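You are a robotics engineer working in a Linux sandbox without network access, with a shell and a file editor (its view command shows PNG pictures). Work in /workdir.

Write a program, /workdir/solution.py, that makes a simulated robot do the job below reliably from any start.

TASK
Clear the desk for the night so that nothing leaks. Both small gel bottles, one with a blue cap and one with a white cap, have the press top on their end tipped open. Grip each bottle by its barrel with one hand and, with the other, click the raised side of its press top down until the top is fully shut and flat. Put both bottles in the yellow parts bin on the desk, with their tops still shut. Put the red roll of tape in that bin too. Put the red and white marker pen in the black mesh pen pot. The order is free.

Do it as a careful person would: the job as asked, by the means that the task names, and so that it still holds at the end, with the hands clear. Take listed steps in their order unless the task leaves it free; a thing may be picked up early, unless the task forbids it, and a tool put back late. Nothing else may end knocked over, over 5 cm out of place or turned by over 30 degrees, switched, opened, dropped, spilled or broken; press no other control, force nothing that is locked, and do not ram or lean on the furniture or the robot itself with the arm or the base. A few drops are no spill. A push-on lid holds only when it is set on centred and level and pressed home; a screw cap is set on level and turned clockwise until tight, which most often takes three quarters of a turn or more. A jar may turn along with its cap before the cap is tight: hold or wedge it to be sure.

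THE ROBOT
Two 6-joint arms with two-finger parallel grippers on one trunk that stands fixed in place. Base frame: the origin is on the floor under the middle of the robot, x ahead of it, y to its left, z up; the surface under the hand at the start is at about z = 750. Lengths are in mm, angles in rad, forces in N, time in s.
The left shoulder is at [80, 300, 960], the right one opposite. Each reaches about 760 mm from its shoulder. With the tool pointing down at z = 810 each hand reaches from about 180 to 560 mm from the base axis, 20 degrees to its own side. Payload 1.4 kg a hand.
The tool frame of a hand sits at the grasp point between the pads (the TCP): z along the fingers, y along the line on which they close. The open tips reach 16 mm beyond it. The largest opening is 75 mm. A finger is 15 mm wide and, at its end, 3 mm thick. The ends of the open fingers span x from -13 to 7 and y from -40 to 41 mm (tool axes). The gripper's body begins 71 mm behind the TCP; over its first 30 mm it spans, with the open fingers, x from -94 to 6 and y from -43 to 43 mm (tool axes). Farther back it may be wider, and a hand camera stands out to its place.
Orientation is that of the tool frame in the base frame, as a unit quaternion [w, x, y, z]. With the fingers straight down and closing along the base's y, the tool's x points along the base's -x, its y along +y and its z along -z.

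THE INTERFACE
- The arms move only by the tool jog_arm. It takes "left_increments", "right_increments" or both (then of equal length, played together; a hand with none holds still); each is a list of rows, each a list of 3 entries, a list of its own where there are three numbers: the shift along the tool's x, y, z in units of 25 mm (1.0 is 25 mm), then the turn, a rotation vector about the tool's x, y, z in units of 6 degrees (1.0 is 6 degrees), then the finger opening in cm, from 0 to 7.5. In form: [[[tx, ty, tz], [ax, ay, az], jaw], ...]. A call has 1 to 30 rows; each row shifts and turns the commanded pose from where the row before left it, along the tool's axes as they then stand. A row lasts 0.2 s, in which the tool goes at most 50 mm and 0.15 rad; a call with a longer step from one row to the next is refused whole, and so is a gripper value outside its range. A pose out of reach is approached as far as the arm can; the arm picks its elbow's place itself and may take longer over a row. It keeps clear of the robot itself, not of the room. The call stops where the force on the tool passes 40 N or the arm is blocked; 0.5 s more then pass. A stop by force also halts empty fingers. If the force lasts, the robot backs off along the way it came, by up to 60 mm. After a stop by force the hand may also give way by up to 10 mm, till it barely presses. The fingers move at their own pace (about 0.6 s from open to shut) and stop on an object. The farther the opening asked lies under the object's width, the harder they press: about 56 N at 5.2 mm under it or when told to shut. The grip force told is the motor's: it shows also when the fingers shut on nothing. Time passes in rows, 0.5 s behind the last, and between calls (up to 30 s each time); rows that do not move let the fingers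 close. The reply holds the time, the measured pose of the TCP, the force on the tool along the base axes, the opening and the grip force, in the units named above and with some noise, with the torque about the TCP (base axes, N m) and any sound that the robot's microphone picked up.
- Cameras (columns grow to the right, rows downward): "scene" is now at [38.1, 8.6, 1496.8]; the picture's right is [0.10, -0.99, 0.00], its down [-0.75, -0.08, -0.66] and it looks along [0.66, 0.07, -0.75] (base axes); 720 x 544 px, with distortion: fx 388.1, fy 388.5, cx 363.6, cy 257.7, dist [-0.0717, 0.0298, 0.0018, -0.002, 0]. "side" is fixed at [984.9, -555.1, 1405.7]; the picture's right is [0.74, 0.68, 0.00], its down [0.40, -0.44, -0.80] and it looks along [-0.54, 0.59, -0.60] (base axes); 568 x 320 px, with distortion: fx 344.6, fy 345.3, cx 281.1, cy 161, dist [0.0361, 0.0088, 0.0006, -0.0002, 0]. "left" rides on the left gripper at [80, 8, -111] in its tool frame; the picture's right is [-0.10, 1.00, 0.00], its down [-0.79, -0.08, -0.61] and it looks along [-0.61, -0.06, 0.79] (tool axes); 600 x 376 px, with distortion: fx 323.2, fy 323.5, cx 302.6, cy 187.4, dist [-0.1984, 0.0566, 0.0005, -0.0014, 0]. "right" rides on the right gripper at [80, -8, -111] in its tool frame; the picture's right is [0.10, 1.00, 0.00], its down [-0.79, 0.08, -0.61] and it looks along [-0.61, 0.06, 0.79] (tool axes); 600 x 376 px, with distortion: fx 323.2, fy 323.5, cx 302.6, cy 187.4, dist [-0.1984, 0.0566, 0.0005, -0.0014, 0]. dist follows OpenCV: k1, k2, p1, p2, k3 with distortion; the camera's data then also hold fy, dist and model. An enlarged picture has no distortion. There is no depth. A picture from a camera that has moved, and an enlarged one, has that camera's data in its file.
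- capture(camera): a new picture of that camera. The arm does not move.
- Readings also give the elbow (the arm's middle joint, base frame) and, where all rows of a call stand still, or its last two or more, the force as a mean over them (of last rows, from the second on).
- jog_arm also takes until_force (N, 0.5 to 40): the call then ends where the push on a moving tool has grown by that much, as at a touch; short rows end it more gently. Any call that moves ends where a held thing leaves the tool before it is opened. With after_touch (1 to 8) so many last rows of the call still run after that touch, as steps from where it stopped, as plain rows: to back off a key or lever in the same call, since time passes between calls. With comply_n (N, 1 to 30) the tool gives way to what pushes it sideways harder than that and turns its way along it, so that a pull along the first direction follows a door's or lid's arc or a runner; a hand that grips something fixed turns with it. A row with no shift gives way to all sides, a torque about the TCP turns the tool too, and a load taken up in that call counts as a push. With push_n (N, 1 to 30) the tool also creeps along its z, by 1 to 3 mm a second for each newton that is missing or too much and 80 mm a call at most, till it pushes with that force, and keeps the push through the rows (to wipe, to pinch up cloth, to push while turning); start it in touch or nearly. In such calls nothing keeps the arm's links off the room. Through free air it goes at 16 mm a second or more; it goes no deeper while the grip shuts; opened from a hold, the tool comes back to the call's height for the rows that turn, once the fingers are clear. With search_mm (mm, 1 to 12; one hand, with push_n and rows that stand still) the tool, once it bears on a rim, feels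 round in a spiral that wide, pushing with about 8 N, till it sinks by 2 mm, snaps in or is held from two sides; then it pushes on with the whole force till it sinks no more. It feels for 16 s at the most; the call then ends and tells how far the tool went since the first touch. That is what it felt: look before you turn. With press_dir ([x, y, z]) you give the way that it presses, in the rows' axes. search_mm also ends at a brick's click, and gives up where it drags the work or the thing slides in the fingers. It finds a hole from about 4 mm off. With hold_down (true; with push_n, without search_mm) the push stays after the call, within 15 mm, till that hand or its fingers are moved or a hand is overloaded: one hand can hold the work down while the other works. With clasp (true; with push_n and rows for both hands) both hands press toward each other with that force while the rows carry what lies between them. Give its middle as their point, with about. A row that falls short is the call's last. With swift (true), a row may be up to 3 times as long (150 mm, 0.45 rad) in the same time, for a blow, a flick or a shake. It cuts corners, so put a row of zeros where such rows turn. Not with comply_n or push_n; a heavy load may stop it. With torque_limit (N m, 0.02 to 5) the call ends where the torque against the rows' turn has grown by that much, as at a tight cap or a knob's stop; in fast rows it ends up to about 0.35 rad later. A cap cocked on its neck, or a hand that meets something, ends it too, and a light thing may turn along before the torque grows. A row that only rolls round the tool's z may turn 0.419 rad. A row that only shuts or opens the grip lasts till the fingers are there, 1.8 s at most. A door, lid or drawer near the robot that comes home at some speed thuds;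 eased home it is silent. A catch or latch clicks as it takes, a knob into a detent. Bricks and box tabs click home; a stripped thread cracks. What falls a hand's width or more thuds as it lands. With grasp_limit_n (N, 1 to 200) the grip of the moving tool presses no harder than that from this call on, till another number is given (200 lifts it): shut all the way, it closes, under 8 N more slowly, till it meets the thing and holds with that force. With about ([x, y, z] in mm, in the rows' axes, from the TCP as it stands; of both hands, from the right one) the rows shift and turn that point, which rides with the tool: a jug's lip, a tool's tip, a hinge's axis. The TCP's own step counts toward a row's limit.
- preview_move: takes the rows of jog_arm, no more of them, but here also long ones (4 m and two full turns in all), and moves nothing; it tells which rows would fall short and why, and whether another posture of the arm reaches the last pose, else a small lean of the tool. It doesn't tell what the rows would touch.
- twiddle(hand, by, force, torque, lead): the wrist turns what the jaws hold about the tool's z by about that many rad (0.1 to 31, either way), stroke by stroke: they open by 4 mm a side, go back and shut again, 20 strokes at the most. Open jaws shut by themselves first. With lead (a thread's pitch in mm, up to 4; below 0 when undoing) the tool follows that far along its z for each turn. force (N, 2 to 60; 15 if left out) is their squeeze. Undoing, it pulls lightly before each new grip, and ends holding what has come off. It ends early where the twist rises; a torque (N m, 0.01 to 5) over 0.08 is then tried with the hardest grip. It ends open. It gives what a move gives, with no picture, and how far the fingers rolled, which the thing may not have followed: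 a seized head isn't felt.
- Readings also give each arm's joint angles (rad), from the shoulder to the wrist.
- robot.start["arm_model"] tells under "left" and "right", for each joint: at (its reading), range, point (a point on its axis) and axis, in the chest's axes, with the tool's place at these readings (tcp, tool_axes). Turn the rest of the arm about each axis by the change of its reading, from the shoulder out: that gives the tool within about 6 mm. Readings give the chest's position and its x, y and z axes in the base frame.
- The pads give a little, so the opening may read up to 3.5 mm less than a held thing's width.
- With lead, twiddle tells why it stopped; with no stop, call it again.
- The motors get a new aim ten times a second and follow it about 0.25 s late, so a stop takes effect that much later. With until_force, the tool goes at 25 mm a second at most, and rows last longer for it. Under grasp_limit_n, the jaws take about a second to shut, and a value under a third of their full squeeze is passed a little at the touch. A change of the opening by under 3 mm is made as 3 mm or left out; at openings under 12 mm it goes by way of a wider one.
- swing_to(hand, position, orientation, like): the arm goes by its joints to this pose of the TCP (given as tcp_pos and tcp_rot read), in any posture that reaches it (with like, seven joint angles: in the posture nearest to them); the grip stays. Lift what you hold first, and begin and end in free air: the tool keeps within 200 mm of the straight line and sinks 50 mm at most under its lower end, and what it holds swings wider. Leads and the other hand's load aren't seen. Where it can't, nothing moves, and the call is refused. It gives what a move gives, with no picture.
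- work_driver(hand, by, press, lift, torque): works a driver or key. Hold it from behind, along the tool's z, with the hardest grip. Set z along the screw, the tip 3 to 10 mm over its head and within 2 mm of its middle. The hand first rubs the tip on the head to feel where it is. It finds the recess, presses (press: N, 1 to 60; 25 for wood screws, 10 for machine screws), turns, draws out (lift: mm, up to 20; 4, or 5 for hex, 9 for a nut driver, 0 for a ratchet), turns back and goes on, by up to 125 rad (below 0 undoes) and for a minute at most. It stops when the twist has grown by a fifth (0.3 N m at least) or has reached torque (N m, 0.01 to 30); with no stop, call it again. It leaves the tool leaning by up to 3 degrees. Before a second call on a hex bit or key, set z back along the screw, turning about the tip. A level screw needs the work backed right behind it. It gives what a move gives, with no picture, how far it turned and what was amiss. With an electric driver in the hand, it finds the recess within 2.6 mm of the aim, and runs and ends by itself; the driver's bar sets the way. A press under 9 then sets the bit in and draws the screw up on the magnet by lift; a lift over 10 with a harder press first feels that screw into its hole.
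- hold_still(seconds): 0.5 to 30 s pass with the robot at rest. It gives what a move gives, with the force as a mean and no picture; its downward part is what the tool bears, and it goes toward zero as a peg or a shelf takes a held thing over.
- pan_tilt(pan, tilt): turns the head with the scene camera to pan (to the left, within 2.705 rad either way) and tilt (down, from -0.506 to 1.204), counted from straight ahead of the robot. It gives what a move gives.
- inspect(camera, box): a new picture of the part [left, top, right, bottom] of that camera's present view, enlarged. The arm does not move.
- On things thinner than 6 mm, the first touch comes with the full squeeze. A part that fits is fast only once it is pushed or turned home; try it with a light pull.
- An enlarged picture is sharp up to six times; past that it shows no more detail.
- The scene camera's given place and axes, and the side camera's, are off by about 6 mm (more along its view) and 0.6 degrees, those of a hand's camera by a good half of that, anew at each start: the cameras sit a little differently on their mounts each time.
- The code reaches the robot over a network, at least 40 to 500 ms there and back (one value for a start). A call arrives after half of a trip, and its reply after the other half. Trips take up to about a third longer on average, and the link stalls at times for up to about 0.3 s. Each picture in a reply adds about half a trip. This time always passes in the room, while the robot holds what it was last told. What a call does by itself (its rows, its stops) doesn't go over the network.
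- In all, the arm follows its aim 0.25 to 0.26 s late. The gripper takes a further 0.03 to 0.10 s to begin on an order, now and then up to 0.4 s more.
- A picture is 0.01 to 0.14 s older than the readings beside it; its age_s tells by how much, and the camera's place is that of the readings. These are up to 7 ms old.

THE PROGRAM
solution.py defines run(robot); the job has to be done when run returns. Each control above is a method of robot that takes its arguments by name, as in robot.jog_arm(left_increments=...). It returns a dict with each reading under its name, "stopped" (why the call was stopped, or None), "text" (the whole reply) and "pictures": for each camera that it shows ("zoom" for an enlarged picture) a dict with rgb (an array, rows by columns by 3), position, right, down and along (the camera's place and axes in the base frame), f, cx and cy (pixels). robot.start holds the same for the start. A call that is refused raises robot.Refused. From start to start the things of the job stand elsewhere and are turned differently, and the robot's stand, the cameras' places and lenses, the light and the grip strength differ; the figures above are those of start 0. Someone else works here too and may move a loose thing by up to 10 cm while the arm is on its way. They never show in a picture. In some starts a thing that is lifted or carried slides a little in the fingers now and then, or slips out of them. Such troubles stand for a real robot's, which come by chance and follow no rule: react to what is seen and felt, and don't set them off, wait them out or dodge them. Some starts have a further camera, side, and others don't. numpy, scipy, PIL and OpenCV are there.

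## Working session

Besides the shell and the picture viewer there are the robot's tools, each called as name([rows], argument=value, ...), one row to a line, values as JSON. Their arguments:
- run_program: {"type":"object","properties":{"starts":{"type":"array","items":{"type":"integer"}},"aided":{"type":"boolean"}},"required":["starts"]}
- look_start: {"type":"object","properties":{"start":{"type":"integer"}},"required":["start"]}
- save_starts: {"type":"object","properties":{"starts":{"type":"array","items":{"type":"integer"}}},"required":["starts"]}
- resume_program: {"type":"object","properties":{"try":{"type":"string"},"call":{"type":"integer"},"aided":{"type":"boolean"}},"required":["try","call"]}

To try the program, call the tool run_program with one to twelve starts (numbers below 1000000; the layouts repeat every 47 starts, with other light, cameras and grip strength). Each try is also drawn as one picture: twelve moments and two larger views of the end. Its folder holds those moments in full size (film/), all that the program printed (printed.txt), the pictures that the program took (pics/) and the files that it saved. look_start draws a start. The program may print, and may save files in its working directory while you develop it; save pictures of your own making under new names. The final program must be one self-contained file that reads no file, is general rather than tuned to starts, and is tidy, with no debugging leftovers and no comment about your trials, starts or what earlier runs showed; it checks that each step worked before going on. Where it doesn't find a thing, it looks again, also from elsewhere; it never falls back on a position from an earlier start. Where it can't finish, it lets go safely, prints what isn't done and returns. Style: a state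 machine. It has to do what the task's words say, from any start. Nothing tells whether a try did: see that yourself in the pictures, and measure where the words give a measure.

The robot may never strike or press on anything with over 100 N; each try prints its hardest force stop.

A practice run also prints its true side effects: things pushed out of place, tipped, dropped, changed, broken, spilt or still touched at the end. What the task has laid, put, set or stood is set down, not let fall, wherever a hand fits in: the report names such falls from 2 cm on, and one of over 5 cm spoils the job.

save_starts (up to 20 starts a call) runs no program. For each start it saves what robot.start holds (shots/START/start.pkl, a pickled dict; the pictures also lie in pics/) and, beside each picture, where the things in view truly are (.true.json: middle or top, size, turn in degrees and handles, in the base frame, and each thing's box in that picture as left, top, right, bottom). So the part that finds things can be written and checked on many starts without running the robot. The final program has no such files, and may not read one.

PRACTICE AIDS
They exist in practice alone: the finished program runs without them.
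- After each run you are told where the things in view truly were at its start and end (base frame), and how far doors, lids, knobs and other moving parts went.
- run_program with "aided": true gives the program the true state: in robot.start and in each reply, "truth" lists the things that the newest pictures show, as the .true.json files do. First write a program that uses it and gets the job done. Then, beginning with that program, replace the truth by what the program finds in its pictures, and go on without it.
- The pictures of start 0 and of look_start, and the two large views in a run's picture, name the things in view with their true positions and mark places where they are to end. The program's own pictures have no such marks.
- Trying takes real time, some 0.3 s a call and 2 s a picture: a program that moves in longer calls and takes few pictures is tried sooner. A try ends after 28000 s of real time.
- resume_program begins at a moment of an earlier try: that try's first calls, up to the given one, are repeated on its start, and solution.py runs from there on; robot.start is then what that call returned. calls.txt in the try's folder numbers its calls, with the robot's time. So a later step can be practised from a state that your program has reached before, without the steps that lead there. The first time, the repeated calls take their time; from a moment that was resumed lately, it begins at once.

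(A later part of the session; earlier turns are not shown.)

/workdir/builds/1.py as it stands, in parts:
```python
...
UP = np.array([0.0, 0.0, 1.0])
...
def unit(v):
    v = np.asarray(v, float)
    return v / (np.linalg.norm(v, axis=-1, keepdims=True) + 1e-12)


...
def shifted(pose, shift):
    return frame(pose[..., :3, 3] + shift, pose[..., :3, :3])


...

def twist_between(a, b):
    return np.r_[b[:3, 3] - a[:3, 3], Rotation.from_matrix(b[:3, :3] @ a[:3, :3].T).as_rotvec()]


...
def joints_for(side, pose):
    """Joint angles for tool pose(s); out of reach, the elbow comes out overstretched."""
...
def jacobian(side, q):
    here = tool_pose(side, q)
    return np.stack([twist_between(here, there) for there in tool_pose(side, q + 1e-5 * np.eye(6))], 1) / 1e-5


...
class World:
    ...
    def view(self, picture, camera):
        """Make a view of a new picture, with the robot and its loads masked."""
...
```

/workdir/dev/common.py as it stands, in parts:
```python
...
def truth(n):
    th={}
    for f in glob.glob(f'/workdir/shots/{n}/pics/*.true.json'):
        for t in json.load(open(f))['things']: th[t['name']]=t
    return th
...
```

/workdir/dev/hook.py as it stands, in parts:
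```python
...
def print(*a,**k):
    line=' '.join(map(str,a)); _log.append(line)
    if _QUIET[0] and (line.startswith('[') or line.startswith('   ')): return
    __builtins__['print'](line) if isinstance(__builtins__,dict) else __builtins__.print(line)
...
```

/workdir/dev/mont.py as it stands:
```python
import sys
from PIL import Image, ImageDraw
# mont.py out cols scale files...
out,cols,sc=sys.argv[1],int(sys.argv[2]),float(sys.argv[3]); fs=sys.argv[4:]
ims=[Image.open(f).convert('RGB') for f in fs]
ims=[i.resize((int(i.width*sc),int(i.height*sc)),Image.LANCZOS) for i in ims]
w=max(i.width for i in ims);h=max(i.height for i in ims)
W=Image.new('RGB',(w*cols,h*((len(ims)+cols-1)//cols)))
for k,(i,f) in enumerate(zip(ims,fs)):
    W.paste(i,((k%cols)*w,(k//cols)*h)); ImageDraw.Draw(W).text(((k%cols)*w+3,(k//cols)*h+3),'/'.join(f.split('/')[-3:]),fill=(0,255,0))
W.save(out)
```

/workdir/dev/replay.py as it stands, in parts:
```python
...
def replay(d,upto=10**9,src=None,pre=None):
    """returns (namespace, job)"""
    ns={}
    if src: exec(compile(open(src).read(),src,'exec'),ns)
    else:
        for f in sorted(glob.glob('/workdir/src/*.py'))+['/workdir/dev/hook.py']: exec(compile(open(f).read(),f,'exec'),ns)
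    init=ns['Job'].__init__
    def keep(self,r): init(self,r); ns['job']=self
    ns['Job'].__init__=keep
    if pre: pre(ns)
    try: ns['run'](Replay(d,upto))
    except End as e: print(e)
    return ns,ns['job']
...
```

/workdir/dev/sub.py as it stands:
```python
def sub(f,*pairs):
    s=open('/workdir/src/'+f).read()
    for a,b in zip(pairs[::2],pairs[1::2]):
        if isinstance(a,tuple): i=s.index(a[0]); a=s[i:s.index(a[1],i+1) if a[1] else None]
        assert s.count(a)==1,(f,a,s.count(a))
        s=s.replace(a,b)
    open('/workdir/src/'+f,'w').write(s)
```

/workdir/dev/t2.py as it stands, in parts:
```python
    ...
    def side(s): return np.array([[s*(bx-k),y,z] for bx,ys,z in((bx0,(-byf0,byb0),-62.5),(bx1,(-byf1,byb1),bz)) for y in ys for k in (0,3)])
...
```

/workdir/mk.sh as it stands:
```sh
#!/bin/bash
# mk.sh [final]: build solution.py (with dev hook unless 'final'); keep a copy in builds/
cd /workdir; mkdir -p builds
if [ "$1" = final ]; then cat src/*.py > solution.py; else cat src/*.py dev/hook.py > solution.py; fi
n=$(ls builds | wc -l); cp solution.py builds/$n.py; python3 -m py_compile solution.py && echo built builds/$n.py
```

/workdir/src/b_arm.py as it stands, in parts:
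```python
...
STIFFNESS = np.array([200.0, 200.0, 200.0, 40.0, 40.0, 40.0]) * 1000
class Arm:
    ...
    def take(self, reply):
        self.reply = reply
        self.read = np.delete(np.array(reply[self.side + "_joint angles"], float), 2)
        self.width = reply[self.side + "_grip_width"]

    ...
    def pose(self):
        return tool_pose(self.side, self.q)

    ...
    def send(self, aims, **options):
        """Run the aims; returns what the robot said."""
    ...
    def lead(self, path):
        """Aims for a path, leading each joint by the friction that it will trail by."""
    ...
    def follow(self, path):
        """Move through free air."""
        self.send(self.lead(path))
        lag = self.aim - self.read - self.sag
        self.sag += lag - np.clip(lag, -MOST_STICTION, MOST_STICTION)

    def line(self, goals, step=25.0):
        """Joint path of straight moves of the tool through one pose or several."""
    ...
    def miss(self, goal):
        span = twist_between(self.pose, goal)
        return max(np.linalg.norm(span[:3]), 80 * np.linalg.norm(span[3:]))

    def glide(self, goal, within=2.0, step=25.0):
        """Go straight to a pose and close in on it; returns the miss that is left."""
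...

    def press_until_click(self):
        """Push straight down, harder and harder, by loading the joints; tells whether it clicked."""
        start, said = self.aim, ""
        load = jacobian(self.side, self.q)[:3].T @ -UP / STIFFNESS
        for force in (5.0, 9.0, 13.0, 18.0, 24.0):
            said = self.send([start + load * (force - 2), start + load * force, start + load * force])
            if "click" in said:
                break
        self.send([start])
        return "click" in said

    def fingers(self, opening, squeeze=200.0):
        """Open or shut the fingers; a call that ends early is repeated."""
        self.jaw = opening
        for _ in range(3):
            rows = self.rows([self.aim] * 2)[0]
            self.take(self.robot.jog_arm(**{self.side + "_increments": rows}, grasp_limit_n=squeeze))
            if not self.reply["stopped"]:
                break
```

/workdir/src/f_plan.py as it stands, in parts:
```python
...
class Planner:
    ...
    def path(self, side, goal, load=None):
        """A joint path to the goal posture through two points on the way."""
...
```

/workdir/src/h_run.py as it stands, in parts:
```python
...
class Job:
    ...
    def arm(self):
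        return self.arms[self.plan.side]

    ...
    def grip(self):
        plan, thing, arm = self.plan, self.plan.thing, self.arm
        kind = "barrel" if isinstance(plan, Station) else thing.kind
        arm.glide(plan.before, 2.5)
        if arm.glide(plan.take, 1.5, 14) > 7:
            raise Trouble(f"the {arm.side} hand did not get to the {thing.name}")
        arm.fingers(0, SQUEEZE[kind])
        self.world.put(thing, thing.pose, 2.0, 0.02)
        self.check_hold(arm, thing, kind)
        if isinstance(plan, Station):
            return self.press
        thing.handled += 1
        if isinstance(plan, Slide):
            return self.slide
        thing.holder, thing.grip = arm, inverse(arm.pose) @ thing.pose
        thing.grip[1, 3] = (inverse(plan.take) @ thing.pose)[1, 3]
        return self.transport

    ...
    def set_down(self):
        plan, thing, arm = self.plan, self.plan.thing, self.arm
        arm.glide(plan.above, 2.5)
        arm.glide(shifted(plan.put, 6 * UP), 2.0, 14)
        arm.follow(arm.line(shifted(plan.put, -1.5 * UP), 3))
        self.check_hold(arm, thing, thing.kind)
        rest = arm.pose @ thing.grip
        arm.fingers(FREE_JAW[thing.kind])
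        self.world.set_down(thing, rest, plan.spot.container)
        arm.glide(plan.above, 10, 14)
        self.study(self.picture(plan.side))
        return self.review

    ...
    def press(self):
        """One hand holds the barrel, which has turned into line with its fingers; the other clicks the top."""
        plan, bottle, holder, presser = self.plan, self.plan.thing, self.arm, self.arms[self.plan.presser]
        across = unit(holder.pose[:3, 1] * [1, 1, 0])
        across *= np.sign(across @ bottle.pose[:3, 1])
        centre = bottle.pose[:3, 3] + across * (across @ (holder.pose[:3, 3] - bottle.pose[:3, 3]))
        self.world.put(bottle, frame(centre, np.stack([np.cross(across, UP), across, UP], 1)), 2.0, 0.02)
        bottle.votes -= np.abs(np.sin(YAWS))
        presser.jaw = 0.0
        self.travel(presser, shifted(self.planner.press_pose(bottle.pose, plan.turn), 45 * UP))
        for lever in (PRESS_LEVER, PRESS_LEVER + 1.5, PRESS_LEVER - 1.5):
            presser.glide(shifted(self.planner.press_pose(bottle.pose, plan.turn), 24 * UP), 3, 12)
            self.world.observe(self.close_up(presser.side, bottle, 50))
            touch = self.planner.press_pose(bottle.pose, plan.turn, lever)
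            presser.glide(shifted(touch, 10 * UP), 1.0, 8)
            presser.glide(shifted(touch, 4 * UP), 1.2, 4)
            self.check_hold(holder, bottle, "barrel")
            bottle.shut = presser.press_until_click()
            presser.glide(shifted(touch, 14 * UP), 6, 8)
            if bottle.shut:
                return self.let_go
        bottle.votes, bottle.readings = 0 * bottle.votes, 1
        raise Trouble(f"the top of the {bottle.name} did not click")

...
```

View /tmp/m.png

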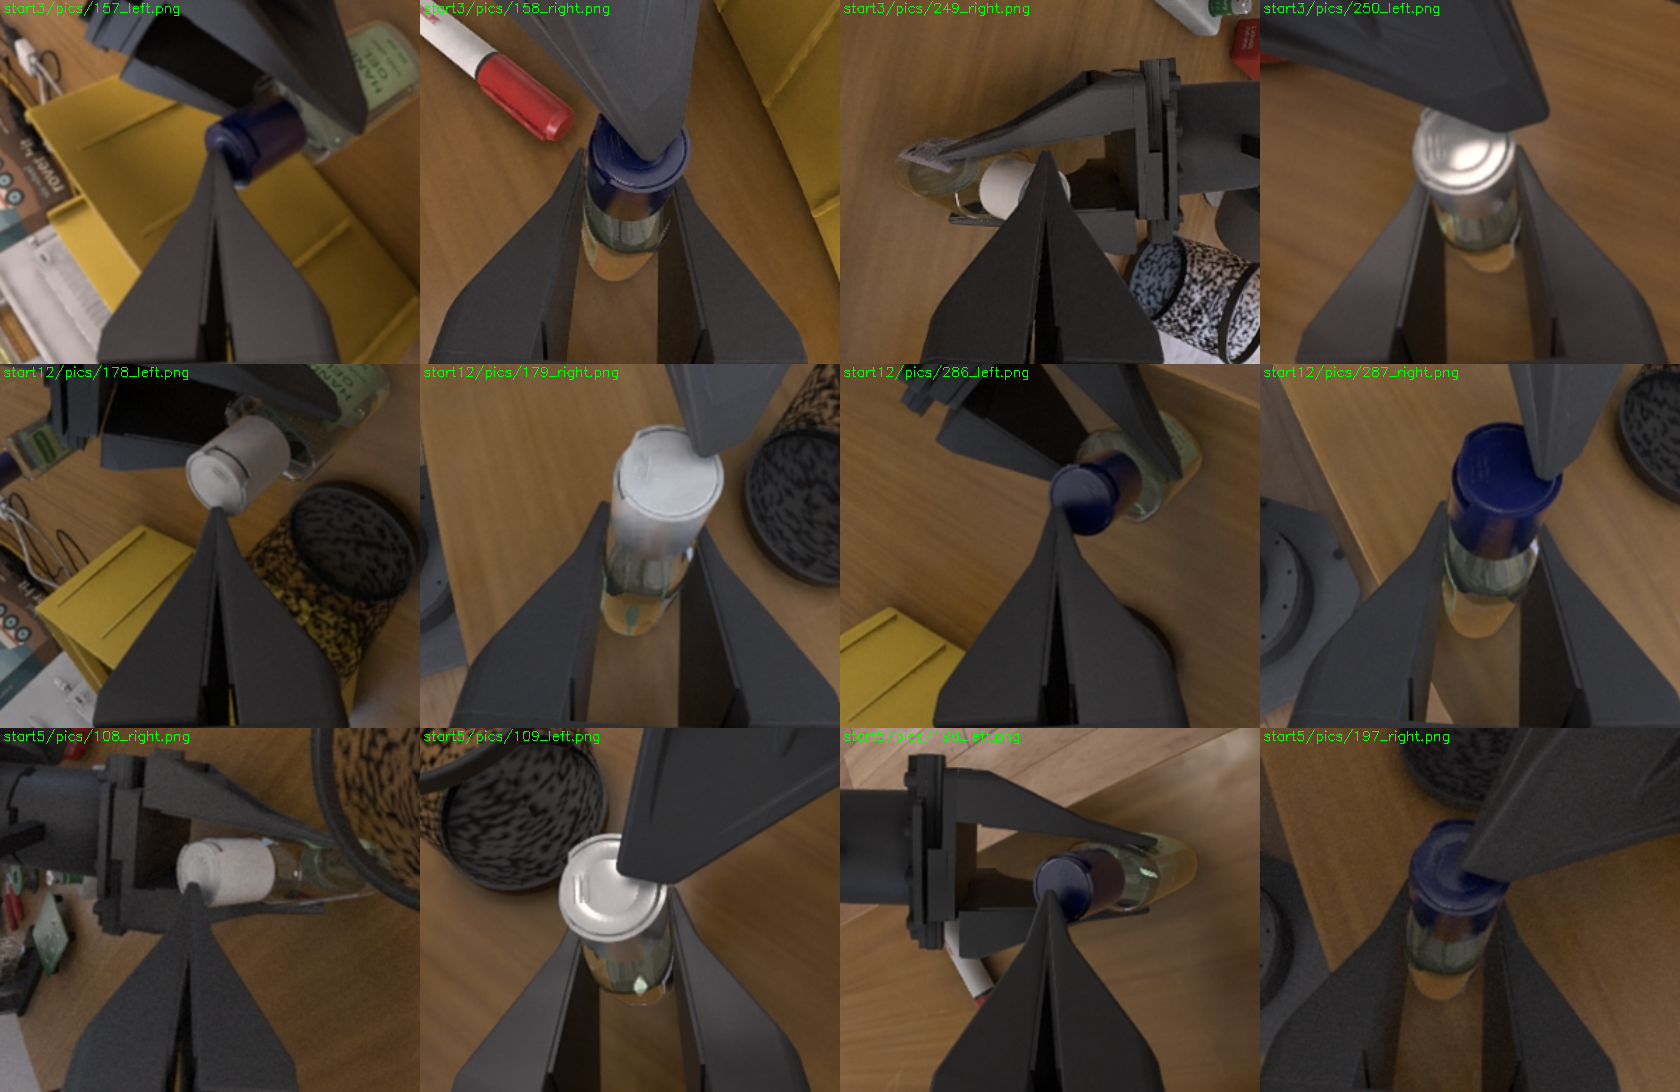

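```bash
cd /workdir && ls runs/017_start12/pics/*.png | sed -n '11,30p' | xargs -n1 basename | tr '\n' ' '; ls runs/017_start12/film; sed -n '16,32p' runs/017_start12/printed.txt | cut -c1-160; python3 dev/mont.py /tmp/m.png 3 1.0 $(ls runs/017_start12/pics/*_left.png | sed -n '4,9p')
```

```text
027_zoom.png 028_zoom.png 031_left.png 032_zoom.png 046_zoom.png 047_zoom.png 050_left.png 067_zoom.png 068_zoom.png 072_left.png 073_zoom.png 074_zoom.png 085_zoom.png 086_zoom.png 089_left.png 090_zoom.png 101_left.png 116_left.png 119_zoom.png 122_left.png 00_0s.png
01_31s.png
02_56s.png
03_89s.png
04_115s.png
05_147s.png
06_196s.png
07_246s.png
08_306s.png
09_407s.png
10_504s.png
11_601s.png
[39-49 t98 cpu0] grip bl:-6,1/-3(0.58) wh:-4,1/5(1.43) ta:-26,30 ma:-4,2/-0 po:-5,1 bi:-5,-1/-0 w32.6
trouble: the left hand did not get to the tape
[49-53 t106 cpu0] recover bl:-6,1/-3(0.58) wh:-4,1/5(1.43) ta:53,-43 ma:-4,2/-0 po:-5,1 bi:-5,-1/-0 w50.7
the tape has moved by 72 mm
[53-55 t106 cpu1] review bl:-6,1/-3(0.66) wh:-4,1/5(1.51) ta:-4,1 ma:-4,2/-0 po:-5,1 bi:-5,-1/-0
[55-55 t106 cpu3] choose Move left tape cost 89 at [235.8 134.9] -> InBin [645.5 144.5 773.2]
[55-59 t115 cpu1] approach bl:-6,1/-3(1.22) wh:-4,0/5(1.87) ta:-4,1 ma:-5,2/-0 po:-5,1 bi:-6,-1/-0 w32.6
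      [62] stopped: stopped in row 4 (left hand): the force on the tool passed its limit at 40 N (the readings are from after the stop); the commanded pose is n
[59-63 t121 cpu0] grip bl:-6,1/-3(1.22) wh:-4,0/5(1.87) ta:-4,1 ma:-5,2/-0 po:-5,1 bi:-6,-1/-0 w32.6
trouble: the left arm was stopped: stopped in row 4 (left hand): the force on the tool passed its limit at 40 N (the readings are from after the stop); the comm
[63-67 t129 cpu0] recover bl:-6,1/-3(1.22) wh:-4,0/5(1.87) ta:4,-0 ma:-5,2/-0 po:-5,1 bi:-6,-1/-0 w50.7
the tape has moved by 8 mm
[67-69 t129 cpu1] review bl:-6,1/-3(1.29) wh:-4,0/5(1.95) ta:-4,0 ma:-5,2/-0 po:-5,1 bi:-6,-1/-0
[69-69 t129 cpu4] choose Move left tape cost 81 at [227.9 135.4] -> InBin [637.7 142.9 769.2]
[69-72 t138 cpu1] approach bl:-7,1/-3(1.58) wh:-4,0/5(2.08) ta:-4,0 ma:-5,1/-0 po:-5,1 bi:-6,-1/-0 w32.6
[72-79 t147 cpu0] grip bl:-7,1/-3(1.58) wh:-4,0/5(2.08) ma:-5,1/-0 po:-5,1 bi:-6,-1/-0 w15.6
[79-82 t152 cpu1] transport bl:-3,-1/-3(1.45) wh:-3,-1/5(2.08) ma:-2,-1/-0 po:-3,-0 bi:-2,-1/-0 w15.6
```

View /tmp/m.png

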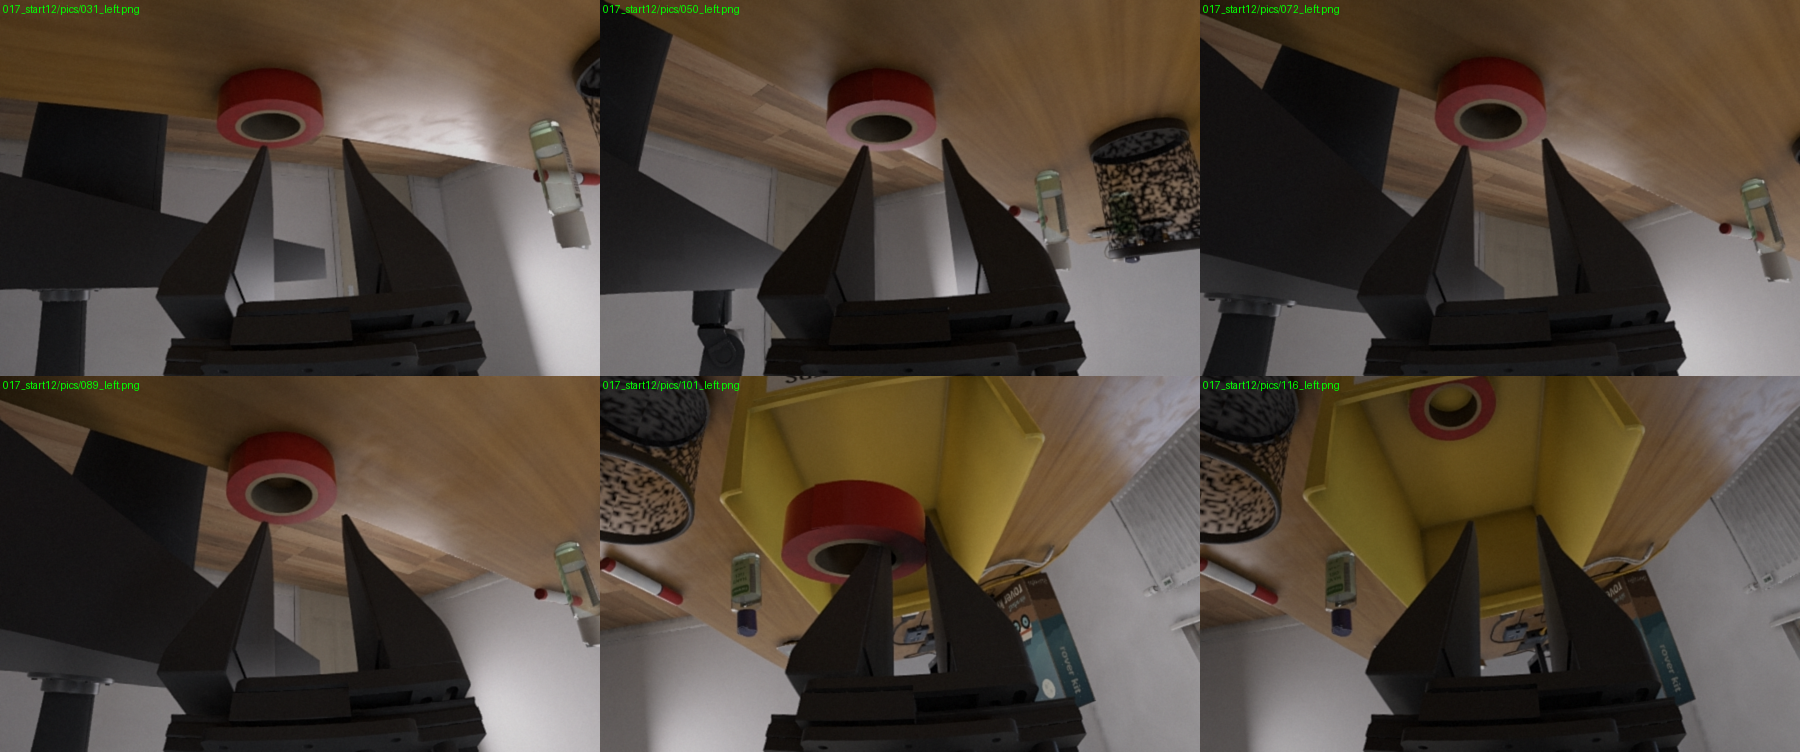

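```bash
cd /workdir && cat > /tmp/e.py <<'EOF'
import sys; sys.path.insert(0,'/workdir/dev')
from sub import sub
sub('b_arm.py',
("    def press_until_click(self):","    def fingers"),'''    def ease(self, goal, within=1.5):
        """Go straight to a pose at which the hand may touch something, without building up force."""
        self.send(self.lead(self.line(goal, 8)))
        if self.miss(goal) > within:
            self.send(self.lead([joints_for(self.side, goal)]))
        return self.miss(goal)

    def press_until_click(self):
        """Push straight down, harder and harder, by loading the joints; tells whether it clicked."""
        start, height, said = self.aim, self.pose[2, 3], ""
        push = jacobian(self.side, self.q)[:3].T @ -UP / STIFFNESS
        for load in PRESS_LOADS:
            said = self.send([start + push * (load - 2), start + push * load, start + push * load])
            if "click" in said or self.pose[2, 3] < height - 14 or self.reply[self.side + "_force"][2] > 18:
                break
        self.send([start])
        return "click" in said

''',
"* 1000\n","* 1000\nPRESS_LOADS = (7.0, 12.0, 17.0, 23.0, 30.0, 38.0, 47.0)\n")
sub('h_run.py',
"""        arm.glide(plan.before, 2.5)
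        if arm.glide(plan.take, 1.5, 14) > 7:
""","""        arm.glide(plan.before, 6)
        arm.glide(shifted(plan.take, 26 * unit(plan.before[:3, 3] - plan.take[:3, 3])), 1.5, 14)
        if arm.ease(plan.take) > 9:
""",
"""        arm.glide(shifted(plan.put, 6 * UP), 2.0, 14)
        arm.follow(arm.line(shifted(plan.put, -1.5 * UP), 3))
""","""        arm.glide(shifted(plan.put, 12 * UP), 2.0, 14)
        arm.ease(shifted(plan.put, -1.5 * UP), 4)
""",
"presser.glide(shifted(touch, 4 * UP), 1.2, 4)","presser.ease(shifted(touch, 4 * UP))",
"presser.glide(shifted(touch, 10 * UP), 1.0, 8)","presser.glide(shifted(touch, 12 * UP), 1.0, 8)")
EOF
python3 /tmp/e.py && ./mk.sh
```

```text
built builds/2.py
```

run_program(starts=[12,1,2], aided=true)

```text
start 12: the program ran to its end; ended at 533 s after 302 calls; force stops 0; side effects: none; picture: runs/018_start12/film.png
truly, at the start (base frame, mm): hand gel bottle middle [678.0, -110.0, 794.0], turned -117.0 degrees; blue press top middle [678.0, -110.0, 850.0], turned to 20.0 degrees (shut 0.0, open 20.0); parts bin middle [688.0, 115.0, 812.0], turned -129.0 degrees; nearly empty gel bottle middle [488.0, -31.0, 794.0], turned -65.0 degrees; white press top middle [488.0, -31.0, 850.0], turned to 20.0 degrees (shut 0.0, open 20.0); insulating tape middle [297.0, 93.0, 759.0], turned -167.0 degrees; marker pen middle [583.0, -222.0, 759.0], turned -36.0 degrees; pen pot middle [518.0, 66.0, 799.0], turned -44.0 degrees; rechargeable battery middle [395.0, 365.0, 778.0], turned 140.0 degrees; rechargeable battery middle [420.0, 390.0, 778.0], turned 29.0 degrees; rechargeable battery middle [369.0, 390.0, 778.0], turned 103.0 degrees; rechargeable battery middle [395.0, 416.0, 778.0], turned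 -8.0 degrees; battery rack middle [382.0, 403.0, 761.0], turned -45.0 degrees; rechargeable battery middle [344.0, 416.0, 778.0], turned 66.0 degrees; rechargeable battery middle [369.0, 441.0, 778.0], turned -45.0 degrees; test button middle [477.0, 456.0, 786.0], slid to -0.0 (shut 0.0, open 2.0)
truly, at the end (base frame, mm): hand gel bottle middle [644.0, 196.0, 798.0], turned 0.0 degrees; blue press top middle [644.0, 196.0, 854.0], turned to 0.0 degrees (shut 0.0, open 20.0); parts bin middle [688.0, 115.0, 812.0], turned -129.0 degrees; nearly empty gel bottle middle [710.0, 112.0, 798.0], turned -101.0 degrees; white press top middle [710.0, 112.0, 854.0], turned to 0.0 degrees (shut 0.0, open 20.0); insulating tape middle [641.0, 146.0, 763.0], turned -105.0 degrees; marker pen middle [510.0, 48.0, 822.0], turned 69.0 degrees; pen pot middle [518.0, 66.0, 799.0], turned -44.0 degrees; rechargeable battery middle [369.0, 390.0, 778.0], turned 103.0 degrees; rechargeable battery middle [395.0, 416.0, 778.0], turned -8.0 degrees; rechargeable battery middle [395.0, 365.0, 778.0], turned 140.0 degrees; rechargeable battery middle [420.0, 390.0, 778.0], turned 29.0 degrees; rechargeable battery middle [344.0, 416.0, 778.0], turned 66.0 degrees; rechargeable battery middle [369.0, 441.0, 778.0], turned -45.0 degrees; test button middle [477.0, 456.0, 786.0], slid to -0.0 (shut 0.0, open 2.0); battery rack middle [382.0, 403.0, 761.0], turned -45.0 degrees
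truly, parts that move: blue press top turns from 0 (shut) to 20 (open) degrees: 20 at the start, -0 to 20 on the way, 0 at the end; white press top turns from 0 (shut) to 20 (open) degrees: 20 at the start, -0 to 20 on the way, 0 at the end; test button slides from 0 (shut) to 2 (open) mm: -0 at the start, -0 to -0 on the way, -0 at the end; battery tester lid turns from 0 (shut) to 125 (open) degrees: -0 at the start, -0 to -0 on the way, -0 at the end
trouble: the left hand did not get to the tape
the tape has moved by 10 mm
trouble: the left hand did not get to the tape
the tape has moved by 30 mm
the white bottle has moved by 39 mm
the white bottle has moved by 41 mm
the white bottle has moved by 39 mm
the white bottle has moved by 40 mm
calls 302 pictures 62 clock 533.2

start 1: the program ran to its end; ended at 687 s after 370 calls; force stops 0; side effects: none; picture: runs/018_start1/film.png
truly, at the start (base frame, mm): hand gel bottle middle [649.0, -68.0, 794.0], turned -81.0 degrees; blue press top middle [649.0, -68.0, 850.0], turned to 20.0 degrees (shut 0.0, open 20.0); parts bin middle [781.0, 249.0, 812.0], turned 93.0 degrees; nearly empty gel bottle middle [554.0, 38.0, 794.0], turned 31.0 degrees; white press top middle [554.0, 38.0, 850.0], turned to 20.0 degrees (shut 0.0, open 20.0); insulating tape middle [309.0, 268.0, 759.0], turned -160.0 degrees; marker pen middle [427.0, 139.0, 759.0], turned 110.0 degrees; pen pot middle [479.0, 348.0, 799.0], turned -145.0 degrees; rechargeable battery middle [359.0, 400.0, 778.0], turned 140.0 degrees; rechargeable battery middle [385.0, 426.0, 778.0], turned 29.0 degrees; rechargeable battery middle [334.0, 426.0, 778.0], turned 103.0 degrees; rechargeable battery middle [359.0, 451.0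, 778.0], turned -8.0 degrees; battery rack middle [346.0, 438.0, 761.0], turned -45.0 degrees; rechargeable battery middle [308.0, 451.0, 778.0], turned 66.0 degrees; rechargeable battery middle [334.0, 477.0, 778.0], turned -45.0 degrees; test button middle [442.0, 491.0, 786.0], slid to -0.0 (shut 0.0, open 2.0)
truly, at the end (base frame, mm): hand gel bottle middle [802.0, 235.0, 798.0], turned 63.0 degrees; blue press top middle [802.0, 235.0, 854.0], turned to 0.0 degrees (shut 0.0, open 20.0); parts bin middle [770.0, 250.0, 812.0], turned 92.0 degrees; nearly empty gel bottle middle [736.0, 216.0, 798.0], turned -7.0 degrees; white press top middle [736.0, 216.0, 854.0], turned to 0.0 degrees (shut 0.0, open 20.0); insulating tape middle [728.0, 271.0, 763.0], turned -5.0 degrees; marker pen middle [493.0, 361.0, 821.0], turned -156.0 degrees; pen pot middle [480.0, 348.0, 799.0], turned -145.0 degrees; rechargeable battery middle [359.0, 400.0, 778.0], turned 140.0 degrees; rechargeable battery middle [385.0, 426.0, 778.0], turned 29.0 degrees; rechargeable battery middle [334.0, 426.0, 778.0], turned 103.0 degrees; rechargeable battery middle [359.0, 451.0, 778.0], turned -8.0 degrees; rechargeable battery middle [308.0, 451.0, 778.0], turned 66.0 degrees; rechargeable battery middle [334.0, 477.0, 778.0], turned -45.0 degrees; test button middle [442.0, 491.0, 786.0], slid to -0.0 (shut 0.0, open 2.0); battery tester lid middle [478.0, 527.0, 806.0], turned to -0.0 degrees (shut 0.0, open 125.0)
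truly, parts that move: blue press top turns from 0 (shut) to 20 (open) degrees: 20 at the start, -0 to 20 on the way, 0 at the end; white press top turns from 0 (shut) to 20 (open) degrees: 20 at the start, -0 to 20 on the way, 0 at the end; test button slides from 0 (shut) to 2 (open) mm: -0 at the start, -0 to -0 on the way, -0 at the end; battery tester lid turns from 0 (shut) to 125 (open) degrees: -0 at the start, -0 to -0 on the way, -0 at the end
trouble: the tape can't be set down there
trouble: the right hand did not get to the blue bottle
trouble: the right hand did not get to the blue bottle
calls 370 pictures 58 clock 686.9

start 2: the program crashed; ended at 16 s after 11 calls; force stops 0; side effects: none; picture: runs/018_start2/film.png
truly, at the start (base frame, mm): hand gel bottle middle [623.0, -177.0, 794.0], turned -107.0 degrees; blue press top middle [623.0, -177.0, 850.0], turned to 20.0 degrees (shut 0.0, open 20.0); parts bin middle [795.0, 98.0, 812.0], turned 125.0 degrees; nearly empty gel bottle middle [523.0, -75.0, 794.0], turned 4.0 degrees; white press top middle [523.0, -75.0, 850.0], turned to 20.0 degrees (shut 0.0, open 20.0); insulating tape middle [373.0, 92.0, 759.0], turned -117.0 degrees; marker pen middle [611.0, -54.0, 759.0], turned -32.0 degrees; pen pot middle [534.0, 267.0, 799.0], turned -124.0 degrees; rechargeable battery middle [430.0, 400.0, 778.0], turned 140.0 degrees; rechargeable battery middle [404.0, 426.0, 778.0], turned 103.0 degrees; rechargeable battery middle [455.0, 426.0, 778.0], turned 29.0 degrees; rechargeable battery middle [379.0, 451.0, 778.0], turned 66.0 degrees; battery rack middle [417.0, 438.0, 761.0], turned -45.0 degrees; rechargeable battery middle [430.0, 451.0, 778.0], turned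 -8.0 degrees; rechargeable battery middle [404.0, 477.0, 778.0], turned -45.0 degrees; test button middle [513.0, 491.0, 786.0], slid to -0.0 (shut 0.0, open 2.0)
truly, at the end (base frame, mm): hand gel bottle middle [623.0, -177.0, 794.0], turned -107.0 degrees; blue press top middle [623.0, -177.0, 850.0], turned to 20.0 degrees (shut 0.0, open 20.0); parts bin middle [795.0, 98.0, 812.0], turned 125.0 degrees; nearly empty gel bottle middle [523.0, -75.0, 794.0], turned 4.0 degrees; white press top middle [523.0, -75.0, 850.0], turned to 20.0 degrees (shut 0.0, open 20.0); insulating tape middle [373.0, 92.0, 759.0], turned -117.0 degrees; marker pen middle [611.0, -54.0, 759.0], turned -32.0 degrees; pen pot middle [534.0, 267.0, 799.0], turned -124.0 degrees; rechargeable battery middle [404.0, 426.0, 778.0], turned 103.0 degrees; rechargeable battery middle [379.0, 451.0, 778.0], turned 66.0 degrees; rechargeable battery middle [430.0, 400.0, 778.0], turned 140.0 degrees; rechargeable battery middle [430.0, 451.0, 778.0], turned -8.0 degrees; rechargeable battery middle [404.0, 477.0, 778.0], turned -45.0 degrees; rechargeable battery middle [455.0, 426.0, 778.0], turned 29.0 degrees; battery rack middle [417.0, 438.0, 761.0], turned -45.0 degrees; test button middle [513.0, 491.0, 786.0], slid to -0.0 (shut 0.0, open 2.0)
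truly, parts that move: blue press top turns from 0 (shut) to 20 (open) degrees: 20 at the start, 20 to 20 on the way, 20 at the end; white press top turns from 0 (shut) to 20 (open) degrees: 20 at the start, 20 to 20 on the way, 20 at the end; test button slides from 0 (shut) to 2 (open) mm: -0 at the start, -0 to -0 on the way, -0 at the end
trouble: 7.51 is not a number from 0 to 7.5
Traceback (most recent call last):
  File "solution.py", line 2041, in run
    try: _run(rec)
         ~~~~^^^^^
  File "solution.py", line 1971, in run
    state = state()
  File "solution.py", line 2022, in g
    try: return f(self)
                ~^^^^^^
  File "solution.py", line 1817, in review
    self.study(self.overview())
               ~~~~~~~~~~~~~^^
  File "solution.py", line 1642, in overview
    return self.picture("scene", block((190, 860), (-450, 450), (DESK, DESK + 60)))
           ~~~~~~~~~~~~^^^^^^^^^^^^^^^^^^^^^^^^^^^^^^^^^^^^^^^^^^^^^^^^^^^^^^^^^^^^
  File "solution.py", line 1632, in picture
    pixels = np.clip(whole.project(points), 0, whole.size)
                     ^^^^^^^^^^^^^
AttributeError: 'NoneType' object has no attribute 'project'

calls 11 pictures 1 clock 16.1
Traceback (most recent call last):
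  File "solution.py", line 2041, in run
    try: _run(rec)
         ~~~~^^^^^
  File "solution.py", line 1971, in run
    state = state()
  File "solution.py", line 2022, in g
    try: return f(self)
                ~^^^^^^
  File "solution.py", line 1817, in review
    self.study(self.overview())
               ~~~~~~~~~~~~~^^
  File "solution.py", line 1642, in overview
    return self.picture("scene", block((190, 860), (-450, 450), (DESK, DESK + 60)))
           ~~~~~~~~~~~~^^^^^^^^^^^^^^^^^^^^^^^^^^^^^^^^^^^^^^^^^^^^^^^^^^^^^^^^^^^^
  File "solution.py", line 1632, in picture
    pixels = np.clip(whole.project(points), 0, whole.size)
                     ^^^^^^^^^^^^^
AttributeError: 'NoneType' object has no attribute 'project'
```

```bash
cd /workdir
ls runs/018_start12; cat > dev/r2.py <<'EOF'
# print arm pose vs goal for calls in a range
import sys; sys.path.insert(0,'/workdir/dev')
from replay import *
d,src,a,b=sys.argv[1],sys.argv[2],int(sys.argv[3]),int(sys.argv[4])
def pre(ns):
    A=ns['Arm']; f=A.send
    def g(self,aims,**k):
        try: return f(self,aims,**k)
        finally:
            if a<=self.robot.n<=b:
                j=ns['job']; p=j.plan; t=self.robot.truth.get(ns['_TRUE'][p.thing.name]) if p else None
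                print('  #',self.robot.n,self.side[0],'pos',self.pose[:3,3],'to take',p and ns['twist_between'](self.pose,p.take)*[1,1,1,57,57,57],'lag',(self.aim-self.read)*1000,'F',self.reply[self.side+'_force'],'true',t and t['centre'],self.reply['text'][:0])
    A.send=g
    pr=ns['print']; ns['print']=lambda *x,**k: pr(*x) if a-3<=ns['job'].robot.n<=b+3 else None
ns,job=replay(d,b+1,src,pre)
EOF
OMP_NUM_THREADS=1 python3 dev/r2.py runs/018_start12 builds/2.py 21 50 | cut -c1-230
```

```text
calls.txt
film
film.png
log.txt
pics
printed.txt
rec.pkl
solution.py
[7-19 t55 cpu2] calibrate bl:1,1/117(0.00) wh:-2,2/5(0.84) ta:-3,4 ma:-1,2/-0 po:-4,2 bi:-4,0/-0
[19-20 t55 cpu0] settle bl:-2,1/-3(0.06) wh:-2,2/5(0.95) ta:-3,4 ma:-3,2/-0 po:-4,2 bi:-4,1/-0
[20-20 t55 cpu0] choose 
[20-21 t55 cpu0] read_labels bl:-4,2/-3(0.23) wh:-3,1/5(0.95) ta:-2,3 ma:-3,2/-0 po:-4,2 bi:-4,1/-0
[21-21 t55 cpu3] choose Move left tape cost 65 at [294.8  96.2] -> InBin [665.9 112.6 764.3]
  # 22 l pos [305.8 145.  806.8] to take [ 10.2 -36.2 -39.3  -0.1  -0.3  -0.1] lag [ 3.9  8.9  2.5 -0.2 -6.3 -3.4] F [2.2, 1.2, 0.6] true [297.0, 93.0, 759.0] 
[21-23 t64 cpu0] approach bl:-3,1/-3(0.36) wh:-2,1/5(0.95) ta:-2,2 ma:-2,1/-0 po:-4,2 bi:-4,1/-0 w33.3
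  # 24 l pos [309.  142.3 810.3] to take [  6.9 -34.4 -42.8   0.2   0.4   0.2] lag [ 5.  -9.4 -6.2 -2.9 -3.3  0.9] F [0.1, -0.7, -5.1] true [297.0, 93.0, 759.0] 
  # 25 l pos [312.4 123.8 786.4] to take [  3.5 -16.  -18.9  -0.   -0.1  -0. ] lag [  3.3   6.9 -10.2  -4.1   4.8   1.6] F [-2.1, 1.0, 1.4] true [297.0, 93.0, 759.0] 
  # 26 l pos [328.   98.1 778.3] to take [-12.1   9.7 -10.8   2.3   2.7   0.4] lag [ 0.9 23.8  1.4 30.5 23.2 -1.7] F [-1.1, 2.0, 4.1] true [310.0, 77.0, 759.0] 
  # 27 l pos [329.   99.5 778.3] to take [-13.1   8.4 -10.8   2.3   2.7   0.1] lag [-3.4 35.6 25.4 55.5 30.2 -9.7] F [0.9, -0.9, 8.1] true [310.0, 77.0, 759.0] 
[23-27 t69 cpu0] grip bl:-3,1/-3(0.36) wh:-2,1/5(0.95) ta:-15,18 ma:-2,1/-0 po:-4,2 bi:-4,1/-0 w33.2
trouble: the left hand did not get to the tape
  # 29 l pos [298.3 117.6 824.9] to take [ 17.7  -9.7 -57.4   1.3   1.2   0.3] lag [-12.4 -11.4   4.7  15.7 -12.3 -11. ] F [3.9, -1.9, -1.8] true [299.0, 85.0, 759.0] 
  # 30 l pos [ 376.9  402.6 1062. ] to take [ -60.9 -294.7 -294.6   -4.7   -7.6  -91.9] lag [-2.1 -5.6 -9.4  6.9  7.4  6.4] F [-0.2, -0.6, -1.3] true [299.0, 85.0, 759.0] 
[27-31 t78 cpu0] recover bl:-3,1/-3(0.36) wh:-2,1/5(0.95) ta:-4,10 ma:-2,1/-0 po:-4,2 bi:-4,1/-0 w51.2
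the tape has moved by 10 mm
[31-33 t78 cpu1] review bl:-3,1/-3(0.43) wh:-3,0/5(1.08) ta:-5,0 ma:-2,1/-0 po:-4,1 bi:-3,1/-0
[33-33 t78 cpu3] choose Move left tape cost 72 at [293.6  85.5] -> InBin [679.8 149.4 767.1]
  # 34 l pos [276.  127.  813.3] to take [ -3.5 -28.9 -45.4  -0.3  -0.6  -0.4] lag [ 7.9  9.6 -0.  -4.5 -6.8 -5.1] F [2.9, 0.1, -0.1] true [299.0, 85.0, 759.0] 
[33-36 t87 cpu1] approach bl:-4,1/-3(0.71) wh:-3,-0/5(1.20) ta:-4,0 ma:-3,1/-0 po:-4,1 bi:-3,0/-0 w33.2
  # 37 l pos [279.3 123.1 815.7] to take [ -5.4 -25.3 -47.8  -0.2  -0.2   0.4] lag [ 5.8  7.3 -8.1 -1.2 -7.9 -0.2] F [1.3, 1.2, 0.6] true [299.0, 85.0, 759.0] 
  # 38 l pos [273.1 110.6 789.1] to take [  0.7 -12.8 -21.1  -0.5  -0.6   0.4] lag [  0.6   8.3  10.1 -16.    3.4   5.4] F [1.6, 0.6, 2.3] true [299.0, 85.0, 759.0] 
  # 39 l pos [281.4 107.8 792. ] to take [ -7.5 -10.  -24.1   0.5   0.8  -0.4] lag [ -3.3 -11.7  -7.6  -0.1  -5.6  -0.3] F [0.9, -1.4, -2.2] true [299.0, 85.0, 759.0] 
  # 40 l pos [273.3 111.2 789.2] to take [  0.6 -13.4 -21.3  -0.2  -0.4   0.1] lag [ 1.1 -8.5  3.1  7.  -2.4 -5.6] F [2.9, -1.0, -1.6] true [299.0, 85.0, 759.0] 
  # 41 l pos [278.6 109.4 791.9] to take [ -4.7 -11.5 -24.    0.1   0.2   0.1] lag [-0.8 -5.7 -5.9  1.7 -0.  -0.9] F [-2.3, 0.4, 0.3] true [299.0, 85.0, 759.0] 
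  # 42 l pos [274.3 110.7 788.7] to take [ -0.5 -12.9 -20.8   0.    0.1   0.1] lag [ 1.4 -3.2 -1.9  7.   1.8  3.4] F [2.8, -0.1, -0.1] true [299.0, 85.0, 759.0] 
  # 43 l pos [285.2  86.7 781.6] to take [-11.4  11.2 -13.7   3.4   3.    0.7] lag [ 4.4 47.7 14.2 24.7 33.5 12. ] F [-3.1, 4.7, 12.0] true [312.0, 61.0, 759.0] 
  # 44 l pos [285.3  87.  781.4] to take [-11.4  10.8 -13.5   3.4   2.1   0.3] lag [10.8 56.7 27.9 35.7 47.5 10.7] F [-1.4, 2.9, 14.7] true [312.0, 61.0, 759.0] 
[36-44 t95 cpu0] grip bl:-4,1/-3(0.71) wh:-3,-0/5(1.20) ta:-17,24 ma:-3,1/-0 po:-4,1 bi:-3,0/-0 w33.2
trouble: the left hand did not get to the tape
  # 46 l pos [274.9  90.  842.3] to take [ -1.    7.8 -74.4   3.7   1.2   0.8] lag [-6.8 -9.9 -2.2 -0.3  4.8 -4.3] F [0.5, 0.0, -2.6] true [314.0, 59.0, 759.0] 
  # 47 l pos [ 378.7  401.5 1061.3] to take [-104.8 -303.6 -293.3   -2.    -2.2 -118.6] lag [ -0.1  -1.6 -19.7  13.6   9.1   3.1] F [-1.9, -1.7, -4.6] true [314.0, 59.0, 759.0] 
[44-48 t104 cpu0] recover bl:-4,1/-3(0.71) wh:-3,-0/5(1.20) ta:-19,26 ma:-3,1/-0 po:-4,1 bi:-3,0/-0 w51.2
the tape has moved by 30 mm
[48-50 t104 cpu1] review bl:-4,0/-3(0.78) wh:-3,-0/5(1.28) ta:-5,0 ma:-3,1/-0 po:-4,1 bi:-3,0/-0
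[50-50 t104 cpu3] choose Move left tape cost 70 at [309.2  59.2] -> InBin [636.6 144.7 769.5]
[50-52 t113 cpu0] approach bl:-4,0/-3(0.78) wh:-3,-0/5(1.28) ta:-5,0 ma:-3,1/-0 po:-4,1 bi:-3,0/-0 w33.2
calls 52 pictures 16 clock 113.3
end at 52
```

```bash
cd /workdir && cat > dev/r3.py <<'EOF'
# collect (aim, read) pairs and posed pictures with truth from recorded tries
import sys; sys.path.insert(0,'/workdir/dev')
from replay import *
d,src=sys.argv[1:3]
moves=[];pics=[]
def pre(ns):
    A=ns['Arm']; f=A.send
    def g(self,aims,**k):
        r0,a0=self.read.copy(),self.aim.copy()
        r=f(self,aims,**k)
        moves.append(dict(n=self.robot.n,side=self.side,r0=r0,a0=a0,aims=np.array(aims),read=self.read.copy(),aim=self.aim.copy(),state=cur[0],F=self.reply[self.side+'_force'],w=self.width))
        return r
    A.send=g
    cur=['']
    for nm in 'survey calibrate search read_labels review approach grip transport set_down slide press let_go recover'.split():
        def mk(nm,h):
            def k(self): cur[0]=nm; return h(self)
            return k
        setattr(ns['Job'],nm,mk(nm,getattr(ns['Job'],nm)))
    W=ns['World']; o=W.observe
    def ob(self,view,fingers=False):
        r=o(self,view,fingers); j=ns['job']
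        last=[m for m in moves if m['side']==view.camera]
        tr=j.robot.truth
        pics.append(dict(n=j.robot.n,camera=view.camera,read=view.read,joints=view.joints,pose=view.pose,state=cur[0],errors=self.errors.copy(),
          lag=(last[-1]['aim']-last[-1]['read']) if last else None, held=[t.name for t in j.things.values() if t.holder],
          fits={(k if k=='fingers' else k.name):dict(pose=x.pose,noise=x.noise,twist=x.twist,q=x.quality,share=x.share,used=k in r[1],cam=cam0[0],
                true=None if k=='fingers' else tr.get(ns['_TRUE'][k.name]),est=None if k=='fingers' else k.pose,inside=k!='fingers' and bool(k.inside)) for k,x in {**r[0],**r[1]}.items() if x.quality>0}))
        return r
    cam0=[None]; c=W.correct
    def co(self,view,*a): cam0[0]=view.pose.copy(); return c(self,view,*a)
    W.correct=co; W.observe=ob
    ns['print']=lambda *a,**k:None
ns,job=replay(d,src=src,pre=pre)
pickle.dump((moves,pics),open(d+'/an.pkl','wb')); print(d,len(moves),len(pics))
EOF
(OMP_NUM_THREADS=1 python3 dev/r3.py runs/018_start12 builds/2.py & OMP_NUM_THREADS=1 python3 dev/r3.py runs/018_start1 builds/2.py; wait); grep -B3 -A1 trouble runs/018_start1/log.txt | cut -c1-170; grep -B1 -A1 "white bottle has" runs/018_start12/log.txt | cut -c1-170
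```

```text
runs/018_start12 202 61
runs/018_start1 265 57
[39-41 t107 cpu0] approach bl:-5,-15/1(0.46) wh:-2,-13/-1(1.53) ta:2,-10 ma:-1,-13/-1 po:1,-15 bi:1,-15/-0 w32.8
[41-47 t114 cpu0] grip bl:-5,-15/1(0.46) wh:-2,-13/-1(1.53) ma:-1,-13/-1 po:1,-15 bi:1,-15/-0 w15.8
[47-50 t120 cpu2] transport bl:-4,-15/1(0.46) wh:-1,-14/-1(1.53) ma:-1,-13/-1 po:2,-15 bi:4,-15/-1 w15.2
trouble: the tape can't be set down there
[50-50 t120 cpu4] recover bl:-4,-15/1(0.46) wh:-1,-14/-1(1.53) ma:-1,-13/-1 po:2,-15 bi:4,-15/-1 w15.2
--
[122-122 t243 cpu12] choose Move right blue bottle cost 62 at [648.2 -83. ] -> OnDesk [514.8  26.5 794.5]
[122-124 t260 cpu0] approach bl:-7,-24/11(0.89) wh:2,-14/-1(1.99) ta:3,-22 ma:-2,-18/-2 po:4,-19 bi:4,-21/-1 w48.0
[124-133 t269 cpu0] grip bl:-7,-24/11(0.89) wh:2,-14/-1(1.99) ta:3,-22 ma:-2,-18/-2 po:4,-19 bi:4,-21/-1 w48.0
trouble: the right hand did not get to the blue bottle
[133-137 t278 cpu0] recover bl:-7,-24/11(0.89) wh:2,-14/-1(1.99) ta:3,-22 ma:-2,-18/-2 po:4,-19 bi:4,-21/-1 w66.0
--
[138-138 t278 cpu17] choose Move right blue bottle cost 58 at [642.2 -91.6] -> OnDesk [499.3  41.5 794.5]
[138-140 t300 cpu0] approach bl:-7,-24/1(1.13) wh:2,-14/-1(2.04) ta:3,-22 ma:-2,-18/-2 po:4,-20 bi:4,-22/-1 w48.0
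[140-148 t309 cpu0] grip bl:-7,-24/1(1.13) wh:2,-14/-1(2.04) ta:3,-22 ma:-2,-18/-2 po:4,-20 bi:4,-22/-1 w48.0
trouble: the right hand did not get to the blue bottle
[148-152 t317 cpu0] recover bl:-7,-24/1(1.13) wh:2,-14/-1(2.04) ta:3,-22 ma:-2,-18/-2 po:4,-20 bi:4,-22/-1 w66.0
[141-141 t251 cpu3] choose Move left white bottle cost 24 at [449.6 -38.9] -> InBin [712.2 105.8 798.5]
the white bottle has moved by 39 mm
[141-144 t260 cpu1] approach bl:-0,1/-3(1.51) wh:-39,0/73 ta:-1,2 ma:1,0/0 po:-1,1 bi:-0,2/-0 w48.1
--
[147-147 t267 cpu3] choose Move left white bottle cost 24 at [411.2 -38.7] -> InBin [710.4 115.6 798.5]
the white bottle has moved by 41 mm
[147-150 t275 cpu1] approach bl:0,1/-3(1.53) wh:2,-1/73 ta:-1,2 ma:1,-0/0 po:-1,1 bi:0,2/-0 w48.1
--
[153-153 t282 cpu3] choose Move left white bottle cost 24 at [450.4 -39.8] -> InBin [708.  107.4 798.5]
the white bottle has moved by 39 mm
[153-156 t290 cpu1] approach bl:0,1/7(2.36) wh:-38,-1/73 ta:-1,1 ma:1,-0/0 po:-1,1 bi:0,1/-0 w48.1
--
[159-159 t296 cpu3] choose Move left white bottle cost 26 at [411.8 -39.2] -> InBin [709.3 108.3 798.5]
the white bottle has moved by 40 mm
[159-162 t304 cpu1] approach bl:0,0/-3(1.85) wh:2,-1/73 ta:-1,1 ma:1,-0/0 po:-1,0 bi:0,1/-0 w48.1
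```

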